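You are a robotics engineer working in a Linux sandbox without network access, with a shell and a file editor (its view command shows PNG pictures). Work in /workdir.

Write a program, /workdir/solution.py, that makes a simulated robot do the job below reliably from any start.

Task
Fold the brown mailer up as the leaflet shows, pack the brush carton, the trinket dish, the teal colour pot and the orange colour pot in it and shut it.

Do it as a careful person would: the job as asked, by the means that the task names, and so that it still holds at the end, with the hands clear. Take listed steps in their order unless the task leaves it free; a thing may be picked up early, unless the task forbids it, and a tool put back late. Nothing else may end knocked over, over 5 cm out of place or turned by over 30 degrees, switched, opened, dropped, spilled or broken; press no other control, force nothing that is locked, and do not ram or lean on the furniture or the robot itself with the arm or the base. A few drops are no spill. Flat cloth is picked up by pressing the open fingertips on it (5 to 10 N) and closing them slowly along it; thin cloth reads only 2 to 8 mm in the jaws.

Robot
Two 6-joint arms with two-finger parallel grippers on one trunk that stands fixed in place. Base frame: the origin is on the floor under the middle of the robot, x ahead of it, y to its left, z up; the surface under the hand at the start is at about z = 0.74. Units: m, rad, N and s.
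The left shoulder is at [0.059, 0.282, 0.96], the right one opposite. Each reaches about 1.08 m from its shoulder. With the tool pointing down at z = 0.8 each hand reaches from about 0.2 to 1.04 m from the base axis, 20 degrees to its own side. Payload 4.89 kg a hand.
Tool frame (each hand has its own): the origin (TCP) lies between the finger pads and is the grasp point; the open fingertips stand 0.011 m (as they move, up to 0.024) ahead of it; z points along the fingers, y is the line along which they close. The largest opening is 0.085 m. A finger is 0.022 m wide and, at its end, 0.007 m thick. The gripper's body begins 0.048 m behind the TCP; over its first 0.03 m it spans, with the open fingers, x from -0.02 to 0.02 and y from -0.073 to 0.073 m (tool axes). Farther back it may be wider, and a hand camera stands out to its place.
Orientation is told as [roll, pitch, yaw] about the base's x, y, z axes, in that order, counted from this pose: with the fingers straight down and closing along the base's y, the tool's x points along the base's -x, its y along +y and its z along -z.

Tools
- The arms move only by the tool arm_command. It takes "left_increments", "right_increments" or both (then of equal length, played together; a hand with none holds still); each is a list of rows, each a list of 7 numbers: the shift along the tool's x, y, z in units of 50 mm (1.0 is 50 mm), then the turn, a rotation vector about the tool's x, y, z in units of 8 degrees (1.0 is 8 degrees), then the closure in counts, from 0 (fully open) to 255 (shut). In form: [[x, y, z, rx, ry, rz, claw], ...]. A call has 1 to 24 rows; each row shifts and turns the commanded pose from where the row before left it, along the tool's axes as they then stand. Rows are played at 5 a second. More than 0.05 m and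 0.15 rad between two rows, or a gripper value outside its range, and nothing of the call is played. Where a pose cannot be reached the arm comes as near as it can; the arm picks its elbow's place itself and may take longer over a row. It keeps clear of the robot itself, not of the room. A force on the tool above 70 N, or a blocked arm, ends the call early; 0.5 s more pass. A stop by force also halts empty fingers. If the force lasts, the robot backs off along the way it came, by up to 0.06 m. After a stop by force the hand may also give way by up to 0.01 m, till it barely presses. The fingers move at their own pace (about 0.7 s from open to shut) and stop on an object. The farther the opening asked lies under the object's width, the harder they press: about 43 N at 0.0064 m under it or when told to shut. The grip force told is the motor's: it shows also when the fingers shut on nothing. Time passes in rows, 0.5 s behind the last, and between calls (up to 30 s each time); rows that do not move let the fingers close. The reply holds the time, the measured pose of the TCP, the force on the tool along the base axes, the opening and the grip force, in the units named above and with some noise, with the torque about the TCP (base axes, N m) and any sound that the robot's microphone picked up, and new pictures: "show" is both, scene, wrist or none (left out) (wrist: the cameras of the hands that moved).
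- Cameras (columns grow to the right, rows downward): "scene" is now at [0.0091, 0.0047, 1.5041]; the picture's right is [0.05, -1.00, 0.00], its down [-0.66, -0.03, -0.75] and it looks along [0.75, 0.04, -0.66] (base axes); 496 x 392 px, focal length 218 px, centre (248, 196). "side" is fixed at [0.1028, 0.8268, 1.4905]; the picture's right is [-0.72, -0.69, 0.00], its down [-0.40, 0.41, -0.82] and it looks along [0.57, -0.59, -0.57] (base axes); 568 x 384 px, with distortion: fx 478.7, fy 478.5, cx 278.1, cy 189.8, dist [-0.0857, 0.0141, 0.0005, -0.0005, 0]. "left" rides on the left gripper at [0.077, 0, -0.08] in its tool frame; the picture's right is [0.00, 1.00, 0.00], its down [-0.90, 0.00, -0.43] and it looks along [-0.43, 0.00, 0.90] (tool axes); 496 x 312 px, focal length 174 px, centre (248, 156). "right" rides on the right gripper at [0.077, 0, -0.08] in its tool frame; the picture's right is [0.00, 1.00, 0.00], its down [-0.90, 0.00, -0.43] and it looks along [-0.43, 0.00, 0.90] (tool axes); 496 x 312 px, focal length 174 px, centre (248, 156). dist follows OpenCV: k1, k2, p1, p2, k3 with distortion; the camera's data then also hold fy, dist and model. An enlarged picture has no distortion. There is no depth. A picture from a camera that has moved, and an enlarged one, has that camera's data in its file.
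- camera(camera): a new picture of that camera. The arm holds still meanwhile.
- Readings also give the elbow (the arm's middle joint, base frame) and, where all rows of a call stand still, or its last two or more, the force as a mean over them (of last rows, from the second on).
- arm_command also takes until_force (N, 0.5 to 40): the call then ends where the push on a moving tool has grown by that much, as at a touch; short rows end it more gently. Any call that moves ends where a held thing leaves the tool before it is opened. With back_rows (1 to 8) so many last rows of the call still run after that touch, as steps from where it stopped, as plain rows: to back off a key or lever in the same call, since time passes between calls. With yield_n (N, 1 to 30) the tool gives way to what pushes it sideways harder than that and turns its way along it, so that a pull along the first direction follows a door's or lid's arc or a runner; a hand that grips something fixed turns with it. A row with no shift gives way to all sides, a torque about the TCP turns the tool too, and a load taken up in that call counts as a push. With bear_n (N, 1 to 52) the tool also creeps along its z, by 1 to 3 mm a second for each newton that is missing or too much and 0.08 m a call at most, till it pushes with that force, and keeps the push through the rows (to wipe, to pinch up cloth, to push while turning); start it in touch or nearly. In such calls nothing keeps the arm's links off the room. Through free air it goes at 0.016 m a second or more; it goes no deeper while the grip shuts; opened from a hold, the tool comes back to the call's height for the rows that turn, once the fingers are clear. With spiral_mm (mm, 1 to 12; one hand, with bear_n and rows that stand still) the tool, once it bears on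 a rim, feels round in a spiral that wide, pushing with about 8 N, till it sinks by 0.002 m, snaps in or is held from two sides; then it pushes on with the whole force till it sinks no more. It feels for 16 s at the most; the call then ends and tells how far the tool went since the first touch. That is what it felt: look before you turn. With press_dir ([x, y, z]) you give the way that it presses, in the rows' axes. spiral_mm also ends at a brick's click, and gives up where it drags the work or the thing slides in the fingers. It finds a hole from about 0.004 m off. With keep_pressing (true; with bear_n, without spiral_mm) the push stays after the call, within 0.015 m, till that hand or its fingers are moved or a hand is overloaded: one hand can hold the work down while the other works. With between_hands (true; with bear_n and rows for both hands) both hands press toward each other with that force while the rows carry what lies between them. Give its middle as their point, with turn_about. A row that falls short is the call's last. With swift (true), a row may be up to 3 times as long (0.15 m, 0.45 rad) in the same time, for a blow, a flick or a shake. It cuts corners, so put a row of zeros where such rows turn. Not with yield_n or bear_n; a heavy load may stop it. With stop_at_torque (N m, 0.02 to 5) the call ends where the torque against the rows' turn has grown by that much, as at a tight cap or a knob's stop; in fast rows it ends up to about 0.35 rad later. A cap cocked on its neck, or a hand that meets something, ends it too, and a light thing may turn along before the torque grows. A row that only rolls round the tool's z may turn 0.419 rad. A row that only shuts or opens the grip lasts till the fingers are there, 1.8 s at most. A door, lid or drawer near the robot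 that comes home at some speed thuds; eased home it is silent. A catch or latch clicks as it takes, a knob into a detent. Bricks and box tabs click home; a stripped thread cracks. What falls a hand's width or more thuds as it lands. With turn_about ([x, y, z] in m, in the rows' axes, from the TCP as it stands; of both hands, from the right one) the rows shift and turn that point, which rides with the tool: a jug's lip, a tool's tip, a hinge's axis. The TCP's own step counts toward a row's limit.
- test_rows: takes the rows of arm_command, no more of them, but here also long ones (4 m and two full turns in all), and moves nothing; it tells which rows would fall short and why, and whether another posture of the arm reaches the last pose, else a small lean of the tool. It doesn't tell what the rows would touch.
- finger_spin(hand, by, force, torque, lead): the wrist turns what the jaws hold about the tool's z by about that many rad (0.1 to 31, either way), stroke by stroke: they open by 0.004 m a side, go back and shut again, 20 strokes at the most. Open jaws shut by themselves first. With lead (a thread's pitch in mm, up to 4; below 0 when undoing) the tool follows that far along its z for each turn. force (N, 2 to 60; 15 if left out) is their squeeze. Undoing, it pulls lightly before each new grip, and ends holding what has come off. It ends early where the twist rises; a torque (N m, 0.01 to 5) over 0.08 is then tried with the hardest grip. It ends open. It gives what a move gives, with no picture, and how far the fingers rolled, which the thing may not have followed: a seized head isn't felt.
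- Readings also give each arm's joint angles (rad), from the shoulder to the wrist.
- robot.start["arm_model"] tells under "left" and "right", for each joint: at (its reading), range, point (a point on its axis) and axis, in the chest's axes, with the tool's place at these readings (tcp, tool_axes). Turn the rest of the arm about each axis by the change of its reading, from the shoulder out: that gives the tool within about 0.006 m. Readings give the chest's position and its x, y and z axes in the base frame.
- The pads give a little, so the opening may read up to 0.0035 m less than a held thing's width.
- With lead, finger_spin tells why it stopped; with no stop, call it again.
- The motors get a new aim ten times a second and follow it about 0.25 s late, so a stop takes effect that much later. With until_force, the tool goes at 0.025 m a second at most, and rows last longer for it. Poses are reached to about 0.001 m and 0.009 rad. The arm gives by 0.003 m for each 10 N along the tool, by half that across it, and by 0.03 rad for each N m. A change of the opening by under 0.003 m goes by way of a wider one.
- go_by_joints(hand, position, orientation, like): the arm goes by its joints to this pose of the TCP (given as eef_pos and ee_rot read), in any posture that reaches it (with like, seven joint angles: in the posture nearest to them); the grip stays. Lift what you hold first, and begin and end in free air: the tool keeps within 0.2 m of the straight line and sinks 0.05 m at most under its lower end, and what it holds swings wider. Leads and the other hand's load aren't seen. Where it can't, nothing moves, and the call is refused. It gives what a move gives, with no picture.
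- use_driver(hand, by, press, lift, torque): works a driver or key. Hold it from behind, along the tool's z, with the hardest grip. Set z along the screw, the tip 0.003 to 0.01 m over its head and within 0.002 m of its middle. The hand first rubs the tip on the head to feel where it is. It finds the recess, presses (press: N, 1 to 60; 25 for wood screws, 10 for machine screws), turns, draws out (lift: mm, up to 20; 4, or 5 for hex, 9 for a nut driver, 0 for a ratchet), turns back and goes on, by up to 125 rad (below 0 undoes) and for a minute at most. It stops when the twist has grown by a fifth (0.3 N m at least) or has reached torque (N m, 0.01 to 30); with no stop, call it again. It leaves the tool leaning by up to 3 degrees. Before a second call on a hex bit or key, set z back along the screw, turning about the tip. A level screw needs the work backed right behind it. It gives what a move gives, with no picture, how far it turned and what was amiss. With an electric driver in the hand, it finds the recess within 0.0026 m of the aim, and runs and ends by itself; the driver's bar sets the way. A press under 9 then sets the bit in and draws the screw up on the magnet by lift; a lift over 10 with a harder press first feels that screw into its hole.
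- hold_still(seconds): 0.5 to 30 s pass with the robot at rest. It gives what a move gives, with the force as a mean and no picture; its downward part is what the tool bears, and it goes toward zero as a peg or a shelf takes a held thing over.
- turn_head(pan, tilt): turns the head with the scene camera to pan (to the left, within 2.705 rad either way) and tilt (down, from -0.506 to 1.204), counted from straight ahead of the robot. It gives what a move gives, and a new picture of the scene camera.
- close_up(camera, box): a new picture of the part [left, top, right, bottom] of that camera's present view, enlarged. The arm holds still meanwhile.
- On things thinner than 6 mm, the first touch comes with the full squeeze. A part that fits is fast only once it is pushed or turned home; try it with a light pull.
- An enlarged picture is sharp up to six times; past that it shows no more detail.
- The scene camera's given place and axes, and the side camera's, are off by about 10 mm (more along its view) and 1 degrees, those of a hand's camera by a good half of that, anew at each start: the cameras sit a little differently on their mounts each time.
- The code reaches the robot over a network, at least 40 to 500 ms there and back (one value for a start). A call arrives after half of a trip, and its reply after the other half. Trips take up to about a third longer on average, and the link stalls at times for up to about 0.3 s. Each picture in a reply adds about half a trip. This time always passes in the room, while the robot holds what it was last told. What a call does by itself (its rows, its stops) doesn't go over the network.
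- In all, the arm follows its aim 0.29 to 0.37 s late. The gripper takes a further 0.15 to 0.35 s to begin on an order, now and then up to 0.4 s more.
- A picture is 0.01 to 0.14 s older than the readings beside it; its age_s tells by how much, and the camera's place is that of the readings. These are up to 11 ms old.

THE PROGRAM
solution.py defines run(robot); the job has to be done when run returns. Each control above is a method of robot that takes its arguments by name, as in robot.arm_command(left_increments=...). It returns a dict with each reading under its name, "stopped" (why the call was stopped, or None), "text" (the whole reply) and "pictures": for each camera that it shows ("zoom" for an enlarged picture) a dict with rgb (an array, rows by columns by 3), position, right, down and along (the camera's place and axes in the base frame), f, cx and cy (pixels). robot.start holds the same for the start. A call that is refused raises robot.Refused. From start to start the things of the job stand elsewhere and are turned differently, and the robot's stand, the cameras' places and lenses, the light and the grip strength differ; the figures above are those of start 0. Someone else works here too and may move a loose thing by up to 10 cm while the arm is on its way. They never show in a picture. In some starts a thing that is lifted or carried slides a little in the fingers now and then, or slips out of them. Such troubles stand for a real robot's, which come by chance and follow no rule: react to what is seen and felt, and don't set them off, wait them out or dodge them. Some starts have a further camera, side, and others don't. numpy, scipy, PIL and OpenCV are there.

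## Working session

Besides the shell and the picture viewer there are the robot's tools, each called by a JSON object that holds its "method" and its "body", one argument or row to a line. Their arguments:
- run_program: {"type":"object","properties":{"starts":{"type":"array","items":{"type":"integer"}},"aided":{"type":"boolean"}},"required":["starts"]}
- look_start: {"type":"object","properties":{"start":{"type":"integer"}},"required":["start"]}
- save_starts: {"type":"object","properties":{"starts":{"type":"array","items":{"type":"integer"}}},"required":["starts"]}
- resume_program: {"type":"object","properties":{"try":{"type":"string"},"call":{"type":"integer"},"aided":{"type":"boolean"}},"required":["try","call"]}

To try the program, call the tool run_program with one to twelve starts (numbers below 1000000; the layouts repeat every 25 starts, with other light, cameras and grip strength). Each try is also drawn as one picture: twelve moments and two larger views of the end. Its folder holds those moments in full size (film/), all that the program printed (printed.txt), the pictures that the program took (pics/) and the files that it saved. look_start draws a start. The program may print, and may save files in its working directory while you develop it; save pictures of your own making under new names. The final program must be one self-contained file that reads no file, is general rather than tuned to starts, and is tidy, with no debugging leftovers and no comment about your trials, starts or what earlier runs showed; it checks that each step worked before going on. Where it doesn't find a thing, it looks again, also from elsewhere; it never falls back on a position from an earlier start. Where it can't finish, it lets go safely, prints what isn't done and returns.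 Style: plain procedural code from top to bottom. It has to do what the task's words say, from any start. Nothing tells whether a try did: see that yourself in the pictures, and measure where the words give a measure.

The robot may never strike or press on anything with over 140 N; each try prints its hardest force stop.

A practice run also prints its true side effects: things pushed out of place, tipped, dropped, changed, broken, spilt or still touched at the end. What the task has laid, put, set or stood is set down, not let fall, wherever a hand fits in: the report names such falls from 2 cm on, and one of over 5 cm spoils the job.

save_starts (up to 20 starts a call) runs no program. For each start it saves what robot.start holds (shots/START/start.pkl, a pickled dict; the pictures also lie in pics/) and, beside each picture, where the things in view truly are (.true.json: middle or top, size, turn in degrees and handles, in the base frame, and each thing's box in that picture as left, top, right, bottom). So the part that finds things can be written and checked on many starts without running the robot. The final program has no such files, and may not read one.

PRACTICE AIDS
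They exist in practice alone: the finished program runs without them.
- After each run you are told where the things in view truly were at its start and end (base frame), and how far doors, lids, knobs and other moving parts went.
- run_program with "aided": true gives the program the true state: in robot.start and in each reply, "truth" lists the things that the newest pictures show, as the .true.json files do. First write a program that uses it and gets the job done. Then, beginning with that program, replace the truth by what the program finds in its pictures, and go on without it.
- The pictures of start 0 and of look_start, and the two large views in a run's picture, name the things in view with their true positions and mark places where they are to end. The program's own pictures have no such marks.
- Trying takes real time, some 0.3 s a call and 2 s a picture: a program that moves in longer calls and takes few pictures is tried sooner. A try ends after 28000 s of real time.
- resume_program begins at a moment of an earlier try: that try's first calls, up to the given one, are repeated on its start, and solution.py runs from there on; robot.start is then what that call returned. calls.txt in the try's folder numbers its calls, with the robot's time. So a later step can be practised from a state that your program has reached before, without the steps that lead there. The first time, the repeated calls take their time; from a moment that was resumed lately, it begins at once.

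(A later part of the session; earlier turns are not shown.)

```bash
cd /workdir && cat dev/p4.py
```

```text
# ---------------------------------------------------------------- folding the tray

def pin(hand, u, v, camera, lean, toward, depth=10):
    """Pins the mailer to the table with shut fingertips."""
    move(hand, at(hand, u, v, 18, camera, lean, toward))
    move(hand, at(hand, u, v, 1 - depth, camera, lean, toward), step=6)
    expect(8 < force(hand)[2] < 60, "the mailer is not held down")


def bear_down(hand, newtons):
    for _ in range(5):
        missing = newtons - force(hand)[2]
        if missing > 2:
            move(hand, raised(aim(hand), -min(0.4 * missing, 5)), step=2)


def tip_height(hand):
    position, axes, opening = measured(hand)
    return position[2] + axes[2, 2] * tip_length(opening) - TABLE_Z


def approach(way):
    """Takes the hands along poses that depend on the mailer's place, and follows if it has moved meanwhile."""
    move_both(way())
    for _ in range(3):
        if observe() < 5:
            return
        move_both({hand: poses[-1:] for hand, poses in way().items()})
    raise Trouble("the mailer does not lie still")


def pin_base(hand):
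    approach(lambda: {hand: [at(hand, 25, -2, 130, -45, 15, -20)]})
    pin(hand, 25, -2, -45, 15, -20)


def unpin(hand):
    move(hand, raised(aim(hand), 135))
    rest(hand)


def is_near(name, angle, tolerance):
    return abs(state["folds"][name] - angle) <= tolerance


def hold_front_wall(hand):
    """Takes hold of the standing front wall and, if the box has been moved, slides it home."""
    def astride(height):
        return backed(opened(at(hand, 46, -58.5, 36, 0, 25, -9), 24), height)

    approach(lambda: {hand: [astride(110)]})
    move(hand, astride(30), astride(0), step=25)
    set_jaws(hand, 0)
    expect(1 < jaws(hand) < 6, "the fingers have missed the front wall")
    if not is_home(7, 12, 3):
        state["box"] = state["home"]
        move(hand, opened(astride(0), 0), step=10, twist=3)


def release_front_wall(hand):
    set_jaws(hand, 24)
    move(hand, backed(aim(hand), 50), opened(at(hand, 150, -70, 125, 0, 25, -9), 24))


def get_set(*panels):
    """Before a fold: the items out of the way, the box at home, the hands beside it and the panels' angles known."""
    make_room()
    if not is_home(7, 12, 3):
        hold_front_wall("left")
        release_front_wall("left")
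    rest(*HANDS)
    observe({name: state["folds"].get(name, 0) for name in panels})


def behind_front_wall(angle, u, radius=42, lean=0):
    return at("right", u, *swung((-56, 0), radius, 180 - angle), -90, lean, -90, offset=(-11, 0, 0))


def raise_front_wall():
    """The front wall lies over the table's edge: a slanted finger lifts it and folds it well past upright, as it springs back."""
    make_room()
    bring_home()
    approach(lambda: {"left": [at("left", 15, 25, 110, 0, 25, 20)], "right": [at("right", 30, -150, 110, -90, 20, -90)]})
    expect(is_home(12, 25, 7), "the blank has been moved")
    pin("left", 15, 25, 0, 25, 20)
    move("right", behind_front_wall(20, 30, 85, 35), behind_front_wall(-12, 30, 68, 35))
    move("right", *[behind_front_wall(angle, np.interp(angle, [40, 110], [30, 50]), np.interp(angle, [-12, 15, 50], [52, 48, 42]),
                                      np.interp(angle, [30, 80], [35, 0])) for angle in np.linspace(-12, 150, 24)], step=8)
    wait(3)
    move("right", *[behind_front_wall(angle, 50) for angle in range(140, 70, -15)], at("right", 50, -100, 110, -90))
    move("left", raised(aim("left"), 110))
    rest(*HANDS)
    observe({"front wall": 84, "left front ear": -10, "right front ear": -10})
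    expect(is_near("front wall", 88, 22), "the front wall does not stand")


def lifting_base(angle, opening=0):
    """The right hand holding the front wall while the base swings up about the back crease."""
    lean = angle * 0.44
    v, z = swung((56, 0), 114, 180 - angle) + 12 * unit(90 - lean)
    return at("right", 50, v, z, 0, lean, 90, opening)


def behind_lid(angle):
    """The right fingertips under the lid, sliding in toward the back wall as both swing up."""
    stages = [20, 90, 105, 120, 135, 145, 160]
    radius = np.interp(angle, stages, [172, 170, 160, 120, 72, 46, 42])
    lean = np.interp(angle, stages, [65, 60, 50, 35, 20, 10, 5])
    u = np.interp(angle, stages, [65, 65, 62, 55, 45, 35, 30])
    out = unit(angle - 90)
    v, z = swung((56, 0), radius, angle) + out * (1 + 11 * abs(out[0]) + 7 * abs(out[1]) * np.sin(np.radians(lean)))
    return at("right", u, v, z, -90, lean, 0)


def crease_back_wall():
    """Nothing gets under the flat lid, so the back wall is pinned and the base swung up instead: the lid then lifts off the table."""
    approach(lambda: {"right": [at("right", 50, -57, 100, opening=35)]})
    move("right", at("right", 50, -57, 13, opening=35), step=20)
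    set_jaws("right", 0)
    expect(1 < jaws("right") < 6, "the fingers have missed the front wall")
    state["box"] = state["home"]
    move("right", lifting_base(0), step=10)
    approach(lambda: {"left": [at("left", 60, 82, 100, 0, 25, 0)]})
    pin("left", 60, 82, 0, 25, 0, depth=7)
    move("right", *[lifting_base(angle) for angle in range(7, 64, 7)])
    wait(1)
    move("right", *[lifting_base(angle) for angle in range(56, 27, -7)])
    move("left", raised(aim("left"), 30), at("left", 150, 60, 90, 0, 25, 0))
    move_both({"right": [lifting_base(angle) for angle in (21, 14, 7, 0)], "left": [at("left", 130, -5, 60, 0, 35, 0)]})
    pin("left", 130, -5, 0, 35, 0, depth=7)
    set_jaws("right", 28)
    move("right", at("right", 50, -58, 100, opening=28))
    rest("right")
    observe({"back wall": 22})
    expect(state["folds"]["back wall"] > 12, "the lid has not lifted off the table")


def fold_back_wall():
    """Swings the lid and the back wall far over the base, then does the front wall again, so that both stay upright."""
    get_set("back wall")
    if state["folds"]["back wall"] < 12:
        crease_back_wall()
    else:
        move("left", at("left", 130, -5, 100, 0, 35, 0))
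        pin("left", 130, -5, 0, 35, 0, depth=7)
    move("right", at("right", 200, 60, 130, -90, 10, 0), at("right", 160, 225, 90, -90, 50, 0), at("right", 110, 225, 42, -90, 65, 0))
    move("right", at("right", 65, 222, 42, -90, 65, 0), step=20)
    move("right", *[behind_lid(angle) for angle in [*range(20, 91, 7), *np.arange(96, 160, 4.5)]])
    wait(8)
    move("right", *[behind_lid(angle) for angle in range(150, 69, -10)], at("right", 200, 150, 170, -90, 40, 0), ready("right"))
    move("right", at("right", 40, -110, 130, -90), at("right", 40, -100, 45, -90))
    move("right", *[behind_front_wall(angle, 40) for angle in np.linspace(70, 159, 13)])
    wait(8)
    move("right", *[behind_front_wall(angle, 40) for angle in range(150, 70, -15)], at("right", 40, -100, 110, -90))
    move("left", raised(aim("left"), 110))
    rest(*HANDS)
    observe({"back wall": 92, "lid": 0, "front wall": 93, **{f"{hand} {end} ear": -20 for hand in HANDS for end in ("front", "back")}})
    expect(is_near("back wall", 93, 10) and is_near("front wall", 93, 10), "the front and back walls do not stand upright")


def behind_flap(hand, hinge, end, radius, z, angle, lean, toward, gap=0):
    """Shut fingertips on the outer face of an upright flap that is turned in by an angle, at the front (-1) or back (1) end."""
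    out = unit(end * (90 - angle))
    axes = at(hand, 0, 0, 0, -90, lean, toward)[1]
    u, v = swung(hinge, radius, -end * angle) + out * (1 + gap + tip_extent(axes, level(box_bearing(hand, bearing(out)))))
    return at(hand, u, v, z, -90, lean, toward)


def behind_ear(hand, end, angle, gap=0):
    toward = end * np.interp(angle, [-35, 0, 45, 90, 165], [55, 30, 10, -5, -25] if end < 0 else [38, 25, 3, -10, -25])
    lean = 40 if end < 0 else np.interp(angle, [-30, 0, 60, 110], [41, 48, 48, 40])
    return behind_flap(hand, (88.3, end * 57), end, 33, 12, angle, lean, toward, gap)


def fold_ears(hand):
    """Turns the two ears of one side in, far enough for them to spring back to square."""
    ears = {f"{hand} back ear": 1, f"{hand} front ear": -1}
    get_set(*ears)
    pin_base(OTHER[hand])
    for end in (end for name, end in ears.items() if state["folds"][name] <= 55):
        start, finish = behind_ear(hand, end, -30, 10), behind_ear(hand, end, 75, 5)
        move(hand, raised(backed(start, 60), 40), backed(start, 60), start)
        move(hand, *[behind_ear(hand, end, angle) for angle in np.linspace(-30, 166, 21)])
        wait(1)
        move(hand, *[behind_ear(hand, end, angle) for angle in np.linspace(166, 85, 6)], finish, backed(finish, 60), raised(backed(finish, 60), 60))
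    rest(hand)
    unpin(OTHER[hand])
    observe({"back wall": 85, "front wall": 85, **dict.fromkeys(ears, 90)})
    expect(all(state["folds"][name] > 55 for name in ears), f"the {hand} ears have not turned in")


def crease_side(hand):
    """Wedges the edge of the flat side flap off the table, so that a finger can get under it."""
    def at_edge(u, z):
        return at(hand, u, 0, z, offset=(-11, 0, 0))

    for radius in (49.5, 48, 46.5):
        move(hand, at_edge(218, 100), at_edge(214, 20))
        move(hand, at_edge(213, 6), at_edge(212, -1), at_edge(147.5 + radius, -1), step=3)
        move(hand, *[at_edge(*swung((147.5, -1), radius, angle)) for angle in [1.5, 3, 4.5, *np.arange(6, 56, 2.5)]])
        move(hand, at_edge(190, 48), at_edge(222, 45))
        rest(hand)
        observe({f"{hand} inner wall": 20})
        if state["folds"][f"{hand} inner wall"] > 5:
            return
    raise Trouble(f"the {hand} side flap has not lifted")


def under_side(hand, u, z, lean):
    """The inner edge of the shut fingertips at a point, the wrist leaning outward."""
    return at(hand, u, -10, z, 0, lean, 0, offset=(-11, 0, 0))


def lift_side(hand):
    """Gets under the side flap and swings it up by its far edge, so that it stays well off the table."""
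    move(hand, under_side(hand, 218, 100, 15), under_side(hand, 218, 40, 15))
    move(hand, under_side(hand, 214, 11, 22), under_side(hand, 197, 11, 22), step=10)
    way = [under_side(hand, *swung((90.8, 1), np.interp(angle, [10, 40], [103, 97]), angle), np.interp(angle, [10, 60], [25, 35]))
           for angle in range(10, 91, 8)]
    move(hand, *way, *way[-3:3:-2])


def stand_side(hand):
    """Pushes the outer wall upright and slides up over its top, which tips the inner wall over the ears."""
    move(hand, under_side(hand, 185, 75, 35), under_side(hand, 170, 24, 35))
    move(hand, *[under_side(hand, *swung((91.8, 1), 46, angle), 35) for angle in range(30, 91, 10)], step=10)
    move(hand, *[under_side(hand, u, z, 35) for u, z in ((91.8, 59), (86, 68), (80, 69))], step=4)


def press_ridge(hand):
    """Folds the stiffer of the two creases along the top of the wall by rolling the fingertips over it under load."""
    def on_ridge(u, z, lean):
        return at(hand, u, -10, z, 0, lean, 0)

    move(hand, on_ridge(88, 62, 30), step=3)
    move(hand, on_ridge(88, 58, 28), on_ridge(87, 54, 23), on_ridge(86, 48, 20), step=2, twist=4)
    move(hand, on_ridge(86.5, 45, 10), on_ridge(88, 44, 0), step=2, twist=4)
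    bear_down(hand, 30)
    if tip_height(hand) > 58:
        bear_down(hand, 52)
    wait(2)
    move(hand, on_ridge(88, 66, 10), on_ridge(120, 85, 20), on_ridge(170, 90, 20), step=15)


def close_side(hand):
    """Takes the sprung double wall between the fingers, stands it up and squeezes it shut over the ears."""
    def astride(u, z, lean, opening):
        return at(hand, u, 0, z, -90, lean, 0, opening, (0, SIDE[hand] * opening / 2, 0))

    move(hand, astride(185, 70, 30, 38), astride(170, 42, 35, 38))
    move(hand, astride(92.5, 45, 35, 38), step=10)
    move(hand, astride(92.5, 38, 25, 36), astride(92.5, 28, 12, 32), astride(92.3, 20, 0, 24), step=4, twist=4)
    for opening in (16, 10, 6, 2):
        move(hand, astride(min(92.3, 88.5 + opening / 2), 14, 0, opening), step=3)
    thickness = jaws(hand)
    move(hand, astride(105, 16, 0, 33))
    move(hand, astride(105, 25, 0, 70))
    move(hand, raised(aim(hand), 80))
    expect(4 < thickness < 12, f"the {hand} wall has not closed over the ears")


def lock_side(hand):
    """Presses on the double wall until its two tabs click into the base."""
    move(hand, at(hand, 88.5, -10, 105))
    state["clicks"] = 0
    move(hand, at(hand, 88.5, -10, 62), step=15)
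    move(hand, at(hand, 88.5, -10, 51), step=2)
    for newtons in (15, 25):
        if state["clicks"] < 2:
            bear_down(hand, newtons)
    move(hand, at(hand, 88.5, -10, 130))


def fold_side(hand):
    get_set(f"{hand} outer wall")
    pin_base(OTHER[hand])
    if state["folds"][f"{hand} outer wall"] < 25:
        crease_side(hand)
        lift_side(hand)
    stand_side(hand)
    press_ridge(hand)
    close_side(hand)
    lock_side(hand)
    rest(hand)
    unpin(OTHER[hand])
    state["folds"].update({f"{hand} {panel}": 90 for panel in ("wall top", "inner wall", "front ear", "back ear")})
    observe({f"{hand} outer wall": 90, "back wall": 90, "lid": state["folds"]["lid"]})
    expect(is_near(f"{hand} outer wall", 90, 8), f"the {hand} wall has not locked")
```

```bash
cd /workdir && cat dev/p1.py && cat dev/debug.py && cat dev/build.sh
```

```text
"""Folds a flat mailer into a box, packs four things in it and shuts it.

Lengths are in mm and angles in degrees. A pose is (TCP position, tool axes, jaw opening).
The mailer's own frame has its origin in the middle of the base panel, v pointing to the lid
and u to the side. In a hand's poses u counts toward that hand's own side, and so do azimuths:
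0 is outward, 90 toward the lid, -90 toward the front wall, 180 inward.
"""
import re

import cv2
import numpy as np
from scipy import ndimage
from scipy.spatial import cKDTree
from scipy.spatial.transform import Rotation

HANDS = ("left", "right")
SIDE = {"left": 1, "right": -1}
OTHER = {"left": "right", "right": "left"}
X, Y, Z = np.eye(3)
FINGERS_DOWN = np.diag([-1.0, 1.0, -1.0])
TABLE_Z = 740.0
OPEN = 85.0

state = {}


class Trouble(Exception):
    """A step did not work."""


def expect(condition, complaint):
    if not condition:
        raise Trouble(complaint)


# ---------------------------------------------------------------- geometry

def turn(axis, angle):
    return Rotation.from_rotvec(np.asarray(axis, float) * np.radians(angle)).as_matrix()


def unit(angle):
    return np.array([np.cos(np.radians(angle)), np.sin(np.radians(angle))])


def level(angle):
    return np.append(unit(angle), 0.0)


def bearing(vector):
    return np.degrees(np.arctan2(vector[1], vector[0]))


def wrap(angle, period=360):
    return (angle + period / 2) % period - period / 2


def tip_length(opening):
    """How far the fingertips stand ahead of the TCP."""
    return np.interp(opening, [0, 21, 42, 64, 85], [23.9, 23.5, 21.5, 17.5, 10.8])


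def hand_axes(camera, lean=0, toward=0):
    """Fingers down, the hand's camera on the bearing 'camera', the wrist leaning to the bearing 'toward'."""
    return turn(level(toward + 90), lean) @ turn(Z, camera + 180) @ FINGERS_DOWN


def lean_and_yaw(axes):
    """A hand's orientation as the rotation vector of its lean, with its yaw in the third place."""
    lean = np.cross(Z, -axes[:, 2])
    lean *= np.arctan2(np.linalg.norm(lean), -axes[2, 2]) / (np.linalg.norm(lean) + 1e-12)
    upright = Rotation.from_rotvec(-lean).as_matrix() @ axes
    return np.degrees(lean) + Z * bearing(-upright[:, 0])


def axes_from(angles):
    return Rotation.from_rotvec(np.radians(angles * (1, 1, 0))).as_matrix() @ turn(Z, angles[2]) @ FINGERS_DOWN


def tip_pose(point, axes, opening=0.0, offset=(0, 0, 0)):
    """The pose that has the middle of the fingertips, plus an offset in tool axes, at a point."""
    return point - axes @ (np.asarray(offset, float) + Z * tip_length(opening)), axes, opening


def raised(pose, height):
    return pose[0] + Z * height, pose[1], pose[2]


def backed(pose, length):
    return pose[0] - pose[1][:, 2] * length, pose[1], pose[2]


def opened(pose, opening):
    return pose[0], pose[1], opening


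def swung(centre, radius, angle):
    return np.add(centre, radius * unit(angle))


def box_point(u, v, z=0.0):
    x, y, heading = state["box"]
    return np.array([x, y, TABLE_Z + z]) + v * level(heading) + u * level(heading + 90)


def box_bearing(hand, azimuth):
    return state["box"][2] + SIDE[hand] * (90 - azimuth)


def at(hand, u, v, z, camera=0, lean=0, toward=0, opening=0.0, offset=(0, 0, 0)):
    """A fingertip pose in the mailer's frame, mirrored for the right hand."""
    axes = hand_axes(box_bearing(hand, camera), lean, box_bearing(hand, toward))
    return tip_pose(box_point(SIDE[hand] * u, v, z), axes, opening, offset)


def spare_reach(hand, pose):
    """How much farther the arm could stretch at a pose."""
    wrist = pose[0] - 242 * pose[1][:, 2] - state["shoulders"][hand]
    elbow_axis = level(bearing(wrist) + 90 + SIDE[hand] * np.degrees(np.arcsin(136 / np.hypot(*wrist[:2]))))
    link = np.cross(elbow_axis, pose[1][:, 2])
    return 814 - np.linalg.norm(np.cross(elbow_axis, wrist + 100 * link / np.linalg.norm(link)))


def within_reach(hand, point, camera):
    """The most upright axes with which a hand's fingertips reach a point; it leans toward its shoulder."""
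    options = [hand_axes(camera, lean, bearing(state["shoulders"][hand] - point)) for lean in range(46)]
    return next((axes for axes in options if spare_reach(hand, tip_pose(point, axes)) > 12), options[-1])


def tip_extent(axes, direction):
    """How far the shut fingertips stand out from their middle in a direction."""
    return 11 * abs(direction @ axes[:, 0]) + 7 * abs(direction @ axes[:, 1])


def ready(hand):
    """Beside the box and clear of its flaps, with the camera seeing it from the side."""
    return at(hand, 230, -25, 150, -90, 10, 0)


def viewpoint(target, distance, camera, lean, toward):
    """The pose from which a hand's camera sees a point clear of the fingers."""
    axes = hand_axes(camera, lean, toward)
    sight = axes @ turn(Y, -14) @ Z
    return target - sight * distance - axes @ np.array([77.0, 0, -80]), axes, 0.0


def aside(hand):
    return tip_pose(np.array([500.0, SIDE[hand] * 430.0, TABLE_Z + 230]), FINGERS_DOWN)


# ---------------------------------------------------------------- motion

def note(reply):
    state["reply"] = reply
    state["clicks"] += sum(line.count("click") for line in reply["text"].split("\n") if line.startswith("heard"))
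    return reply


def wait(seconds=0.5):
    note(state["robot"].hold_still(seconds=seconds))


def measured(hand):
    reply = state["reply"]
    axes = Rotation.from_euler("xyz", reply[hand + "_ee_rot"]).as_matrix() @ FINGERS_DOWN
    return np.array(reply[hand + "_eef_pos"]) * 1000, axes, reply[hand + "_width"] * 1000


def jaws(hand):
    return measured(hand)[2]


def force(hand):
    reply = state["reply"]
    return np.array(reply.get(hand + "_mean force", reply[hand + "_wrist_force"]))


def check_aim(hand):
    """After a stop the arm's aim is known only from its readings: each one in free air improves the estimate."""
    state["readings since stop"][hand] += 1
    share = 1 / state["readings since stop"][hand]
    (position, axes, opening), now = aim(hand), measured(hand)
    twist = Rotation.from_matrix(axes.T @ now[1]).as_rotvec()
    state["aim"][hand] = position + share * (now[0] - position), axes @ Rotation.from_rotvec(share * twist).as_matrix(), opening


def rows_along(start, poses):
    rows = []
    for before, after in zip([start] + poses, poses):
        shift = before[1].T @ (after[0] - before[0]) / 50
        twist = Rotation.from_matrix(before[1].T @ after[1]).as_rotvec() / np.radians(8)
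        rows.append([float(n) for n in (*shift, *twist, np.clip(255 * (1 - after[2] / OPEN), 0, 255))])
    return rows


def in_steps(ways, step, twist):
    """Cuts the hands' lists of poses into equally many steps, each short enough for a row.

    A hand turns the way that does not take its camera round the far side, where its last joint ends.
    """
    now = dict(state["aim"])
    steps = {hand: [] for hand in ways}
    for k in range(max(map(len, ways.values()))):
        goal = {hand: way[min(k, len(way) - 1)] for hand, way in ways.items()}
        shift = {hand: goal[hand][0] - now[hand][0] for hand in ways}
        swing = {hand: lean_and_yaw(goal[hand][1]) - lean_and_yaw(now[hand][1]) for hand in ways}
        count = max(max(np.linalg.norm(shift[hand]) / step, (np.hypot(*swing[hand][:2]) + abs(swing[hand][2])) / twist) for hand in ways)
        count = max(1, int(np.ceil(count - 1e-6)))
        for hand in ways:
            steps[hand] += [(now[hand][0] + shift[hand] * part, axes_from(lean_and_yaw(now[hand][1]) + swing[hand] * part), goal[hand][2])
                            for part in np.arange(1, count + 1) / count]
        now = goal
    return steps


def reset_aim(hand):
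    state["aim"][hand] = opened(measured(hand), aim(hand)[2])
    state["readings since stop"][hand] = 0


def move_both(ways, step=40, twist=8.4):
    """Takes the hands through their lists of poses, past any that they nearly reach. After a stop each takes up its aim again."""
    steps = in_steps(ways, step, twist)
    stops = 0
    while any(steps.values()):
        rows = {hand + "_increments": rows_along(aim(hand), poses[:24]) for hand, poses in steps.items()}
        reply = note(state["robot"].arm_command(**rows))
        short = [hand for hand in steps if f"{hand} hand out of reach" in reply["text"]]
        shortfalls = re.findall(r"row (\d+):.*?short by ([\d.]+) m and ([\d.]+) rad", reply["text"])
        last_rows = re.findall(r"row (\d+)", reply["stopped"] or "") + [row for row, _, _ in shortfalls]
        played = min(map(int, last_rows), default=24)
        for hand, poses in steps.items():
            state["aim"][hand], steps[hand] = poses[:played][-1], poses[played:]
        remaining = {hand: [aim(hand)] + steps.get(hand, []) for hand in HANDS}
        for hand in HANDS if reply["stopped"] else short:
            reset_aim(hand)
        expect(sum(float(far) < 0.02 and float(angle) < 0.1 for _, far, angle in shortfalls) >= len(short), "a pose is out of reach")
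        if reply["stopped"]:
            stops += 1
            expect("held thing left" in reply["stopped"], reply["stopped"])
            expect(stops < 5 and not state["carried"], "what the hand held has slipped out")
            steps = in_steps(remaining, step + 1, 8.5)
        elif short:
            steps = in_steps(steps, step + 1, 8.5)


def move(hand, *poses, step=40, twist=8.4):
    move_both({hand: list(poses)}, step, twist)


def aim(hand):
    return state["aim"][hand]


def set_jaws(hand, opening):
    move(hand, opened(aim(hand), opening))


def rest(*hands):
    move_both({hand: [ready(hand)] for hand in hands})
    for hand in hands:
        check_aim(hand)


def step_aside():
    move_both({hand: [aside(hand)] for hand in HANDS})


# ================= DEV ONLY
import pickle,sys,traceback,os
MAXFAIL=0
np.set_printoptions(precision=1,suppress=True,linewidth=200)
TRACE=(); SPLIT=(); WATCH=('press_ridge','stand_side','close_side','lock_side','bear_down'); WATCH_AT=(130,0,30)
DBG={"calls":0,"truth":[],"t":0,"n":0}
def log(*a):
    with open("log.txt","a") as f: print(*a,file=f)
class Proxy:
    def __init__(s,r): s.r=r; s.start=r.start; s.Refused=r.Refused
    def __getattr__(s,n):
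        def f(**k):
            DBG["calls"]+=1; r=getattr(s.r,n)(**k)
            if r.get("truth") and n=="close_up": DBG["truth"]=r["truth"]
            if r.get("truth") and n=="camera": DBG["hand truth"]=r["truth"]
            for t in r.get("truth") or []:
                if t["name"] in("colour pot","brush carton","trinket dish") and "centre" in t:
                    c=np.array(t["centre"])*1000; K=DBG.setdefault("known",{}).setdefault(t["name"],[])
                    if all(np.linalg.norm(c-q)>8 for q in K):
                        if len(K)>=1+(t["name"]=="colour pot") and not state["carried"] and not is_in_box(c): log(f"   MM #{DBG['calls']} {t['name']} now at",c,{k:v for k,v in t.items() if k not in("name","centre","size","box")})
                        K.append(c)
            DBG["t"]=r.get("time_s",DBG["t"])
            odd=[l[:150] for l in r["text"].split("\n") if n=="arm_command" and any(w in l for w in ("reach","clear","short","heard","block"))]
            if (odd or r.get("stopped")) and not (r.get("stopped") and "held thing" in r["stopped"] and not state["carried"] and "close_side" in [x.name for x in traceback.extract_stack()]):
                fr=[x for x in traceback.extract_stack() if x.name not in("f","move","move_both","set_jaws")][-1]
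                log(f"   !! #{DBG['calls']} {fr.name}:{fr.lineno}",(r.get("stopped") or "")[:110],*odd)
            return r
        return f
def short(n): return "".join(w[0] for w in n.split()) if n!="lid" else n
def true_box():
    T={t["name"]:t for t in DBG["truth"]}
    if "brown mailer" not in T: return None,{}
    m=T["brown mailer"]; A=[(0,0)]; B=[m["centre"][:2]]
    for k,p in {"front wall":(0,-56),"back wall":(0,56),"left outer wall":(-90.8,0),"right outer wall":(90.8,0)}.items():
        if "brown mailer "+k in T: A.append(p); B.append(T["brown mailer "+k]["pivot"][:2])
    A=np.array(A)@[1,1j]; B=np.array(B)@[1000,1000j]; z=((B-B.mean())*np.conj(A-A.mean())).sum()+4000*np.exp(1j*np.radians(m["yaw"])); z/=abs(z); c=B.mean()-z*A.mean()
    return np.array([c.real,c.imag,np.degrees(np.angle(z))+90]),{k[13:].replace("lid wing","wing"):t["now"] for k,t in T.items() if k.startswith("brown mailer ") and "now" in t}
_fit=fit_mailer
def fit_mailer(*a,**k): DBG["share"]=_fit(*a,**k); return DBG["share"]
_views=mailer_views
def mailer_views():
    V=_views(); DBG["views"]=V; return V
_observe=observe
def observe(expected=None):
    import copy; before=copy.deepcopy({k:state[k] for k in("box","folds","mounts","edge")})
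    try: return _observe(expected)
    finally:
        b,a=true_box(); DBG["n"]+=1; fr=[x for x in traceback.extract_stack() if x.name not in("observe",)][-1]
        s=f"  o{DBG['n']} #{DBG['calls']} {fr.name[:12]} s{DBG['share']:.2f} {state['box']}"
        if b is not None: s+=f" e{wrap(state['box']-b)}"
        s+="".join(f" {short(n)}={state['folds'][n]:.0f}"+(f"/{a[n]:.0f}" if n in a else "") for n in expected or {})
        s+="".join(f" ({short(n)} {v:.0f})" for n,v in a.items() if n not in(expected or {}) and abs(v-state['folds'].get(n,0))>4)
        log(s); pickle.dump((before,expected,[{**v,"rgb":np.uint8(np.clip(v["rgb"]*160,0,255))} for v in DBG["views"]],b,a),open(f"obs{DBG['n']:02d}.pkl","wb"))
_mb=move_both
def move_both(ways,step=40,twist=8.4):
    fr=[x for x in traceback.extract_stack() if x.name not in("move","move_both","set_jaws")][-1]
    if fr.name in SPLIT and len(list(ways.values())[0])>1:
        for p in list(ways.values())[0]: move_both({list(ways)[0]:[p]},step,twist)
        return
    _mb(ways,step,twist)
    if fr.name in WATCH:
        h=list(ways)[0]; c=box_point(SIDE[h]*WATCH_AT[0],*WATCH_AT[1:]); look_closely(c-(60,70,35),c+(60,70,35)); b,a=true_box()
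        d=measured(h)[0]-aim(h)[0]; log(f"    {fr.name[:7]}:{fr.lineno} #{DBG['calls']} d{d} f{force(h)} w{jaws(h):.1f}/h{tip_height(h):.1f}",*[f"{short(n)}={v:.0f}" for n,v in a.items() if n[0]==h[0] and n!="lid" or n in("back wall","front wall","lid","tuck flap")])
    if fr.name in TRACE and min(aim(h)[0][2] for h in ways)<772: log(f"    {fr.name[:8]}:{fr.lineno}",*[f"{h[0]} d{measured(h)[0]-aim(h)[0]} f{force(h)} l{np.hypot(*lean_and_yaw(aim(h)[1])[:2]):.0f}" for h in ways])
_inside=is_seen_inside
def is_seen_inside(name):
    P=_inside(name); loc=lambda p:np.array([(p[:2]-state["box"][:2])@unit(state["box"][2]+90),(p[:2]-state["box"][:2])@unit(state["box"][2])])
    T=[(t["name"],np.array(t["centre"])*1000) for t in DBG.get("hand truth",[]) if "centre" in t and t["name"] in("colour pot","brush carton","trinket dish")]
    log("  in",P,"|",*[f"{short(n)}{np.append(loc(p),p[2]-740)}" for n,p in T if abs(loc(p)).max()<100]); return P
_park=park
def park(name):
    log("   PP park",name,state["items"][name]); _park(name)
_pick=pick
def pick(name,fp):
    g=_pick(name,fp); log("   pick",name,state["items"][name],f"cam {bearing(g[1][:,0]):.0f} z{g[0][2]-740:.0f} w{jaws(PACKING[name]['hand']):.1f}"); return g
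DU={}
def shifted(f):
    def g(hand):
        b=state["box"]; state["box"]=np.append(box_point(SIDE[hand]*DU.get(hand,0),0)[:2],b[2]); f(hand); state["box"]=b
    return g
press_ridge=shifted(press_ridge); stand_side=shifted(stand_side); lift_side=shifted(lift_side)
_expect=expect
def expect(c,m):
    if not c: log(f"   XX #{DBG['calls']}",m,[round(jaws(h),1) for h in HANDS],force("left"),force("right"))
    _expect(c,m)
def logged(step,k):
    def f(*a):
        log(f"{k} {step.__name__}{a or ''} #{DBG['calls']} t{DBG['t']:.0f}")
        pickle.dump(({k:v for k,v in state.items() if k!="robot"},DBG["calls"],DBG["n"]),open(f"state{k:02d}.pkl" if not os.path.exists(f"state{k:02d}.pkl") else f"state{k:02d}r.pkl","wb"))
        if k>=STOP: raise SystemExit
        try: return step(*a)
        except Trouble as t:
            log("   TT",t); DBG["fails"]=DBG.get("fails",0)+1
            if DBG["fails"]>MAXFAIL: print("TROUBLE",t); raise SystemExit
            raise
    f.__name__=step.__name__; return f
_run=run; _begin=begin
def run(robot):
    global begin,JOB
    JOB=[(logged(s[0],k),*s[1:]) for k,s in enumerate(JOB)]
    if RESUME:
        def begin(r):
            s,DBG["calls"],DBG["n"]=pickle.load(open(f"/workdir/runs/{RESUME[0]}/state{RESUME[1]:02d}.pkl","rb")); state.update(s,robot=r)
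        JOB=JOB[RESUME[1]:]
    try: _run(Proxy(robot))
    except SystemExit: pass
    except Trouble as t: print("TROUBLE",t)
    log("end",DBG["t"])
#!/bin/bash
# usage: build.sh [STOP] [RESUME_DIR STEP]
cd /workdir; cat dev/p[0-9]*.py dev/debug.py > solution.py; echo "STOP=${1:-99}" >> solution.py
if [ -n "$2" ]; then echo "RESUME=('$2',$3)" >> solution.py; grep "^$3 " runs/$2/log.txt; else echo "RESUME=None" >> solution.py; fi
```

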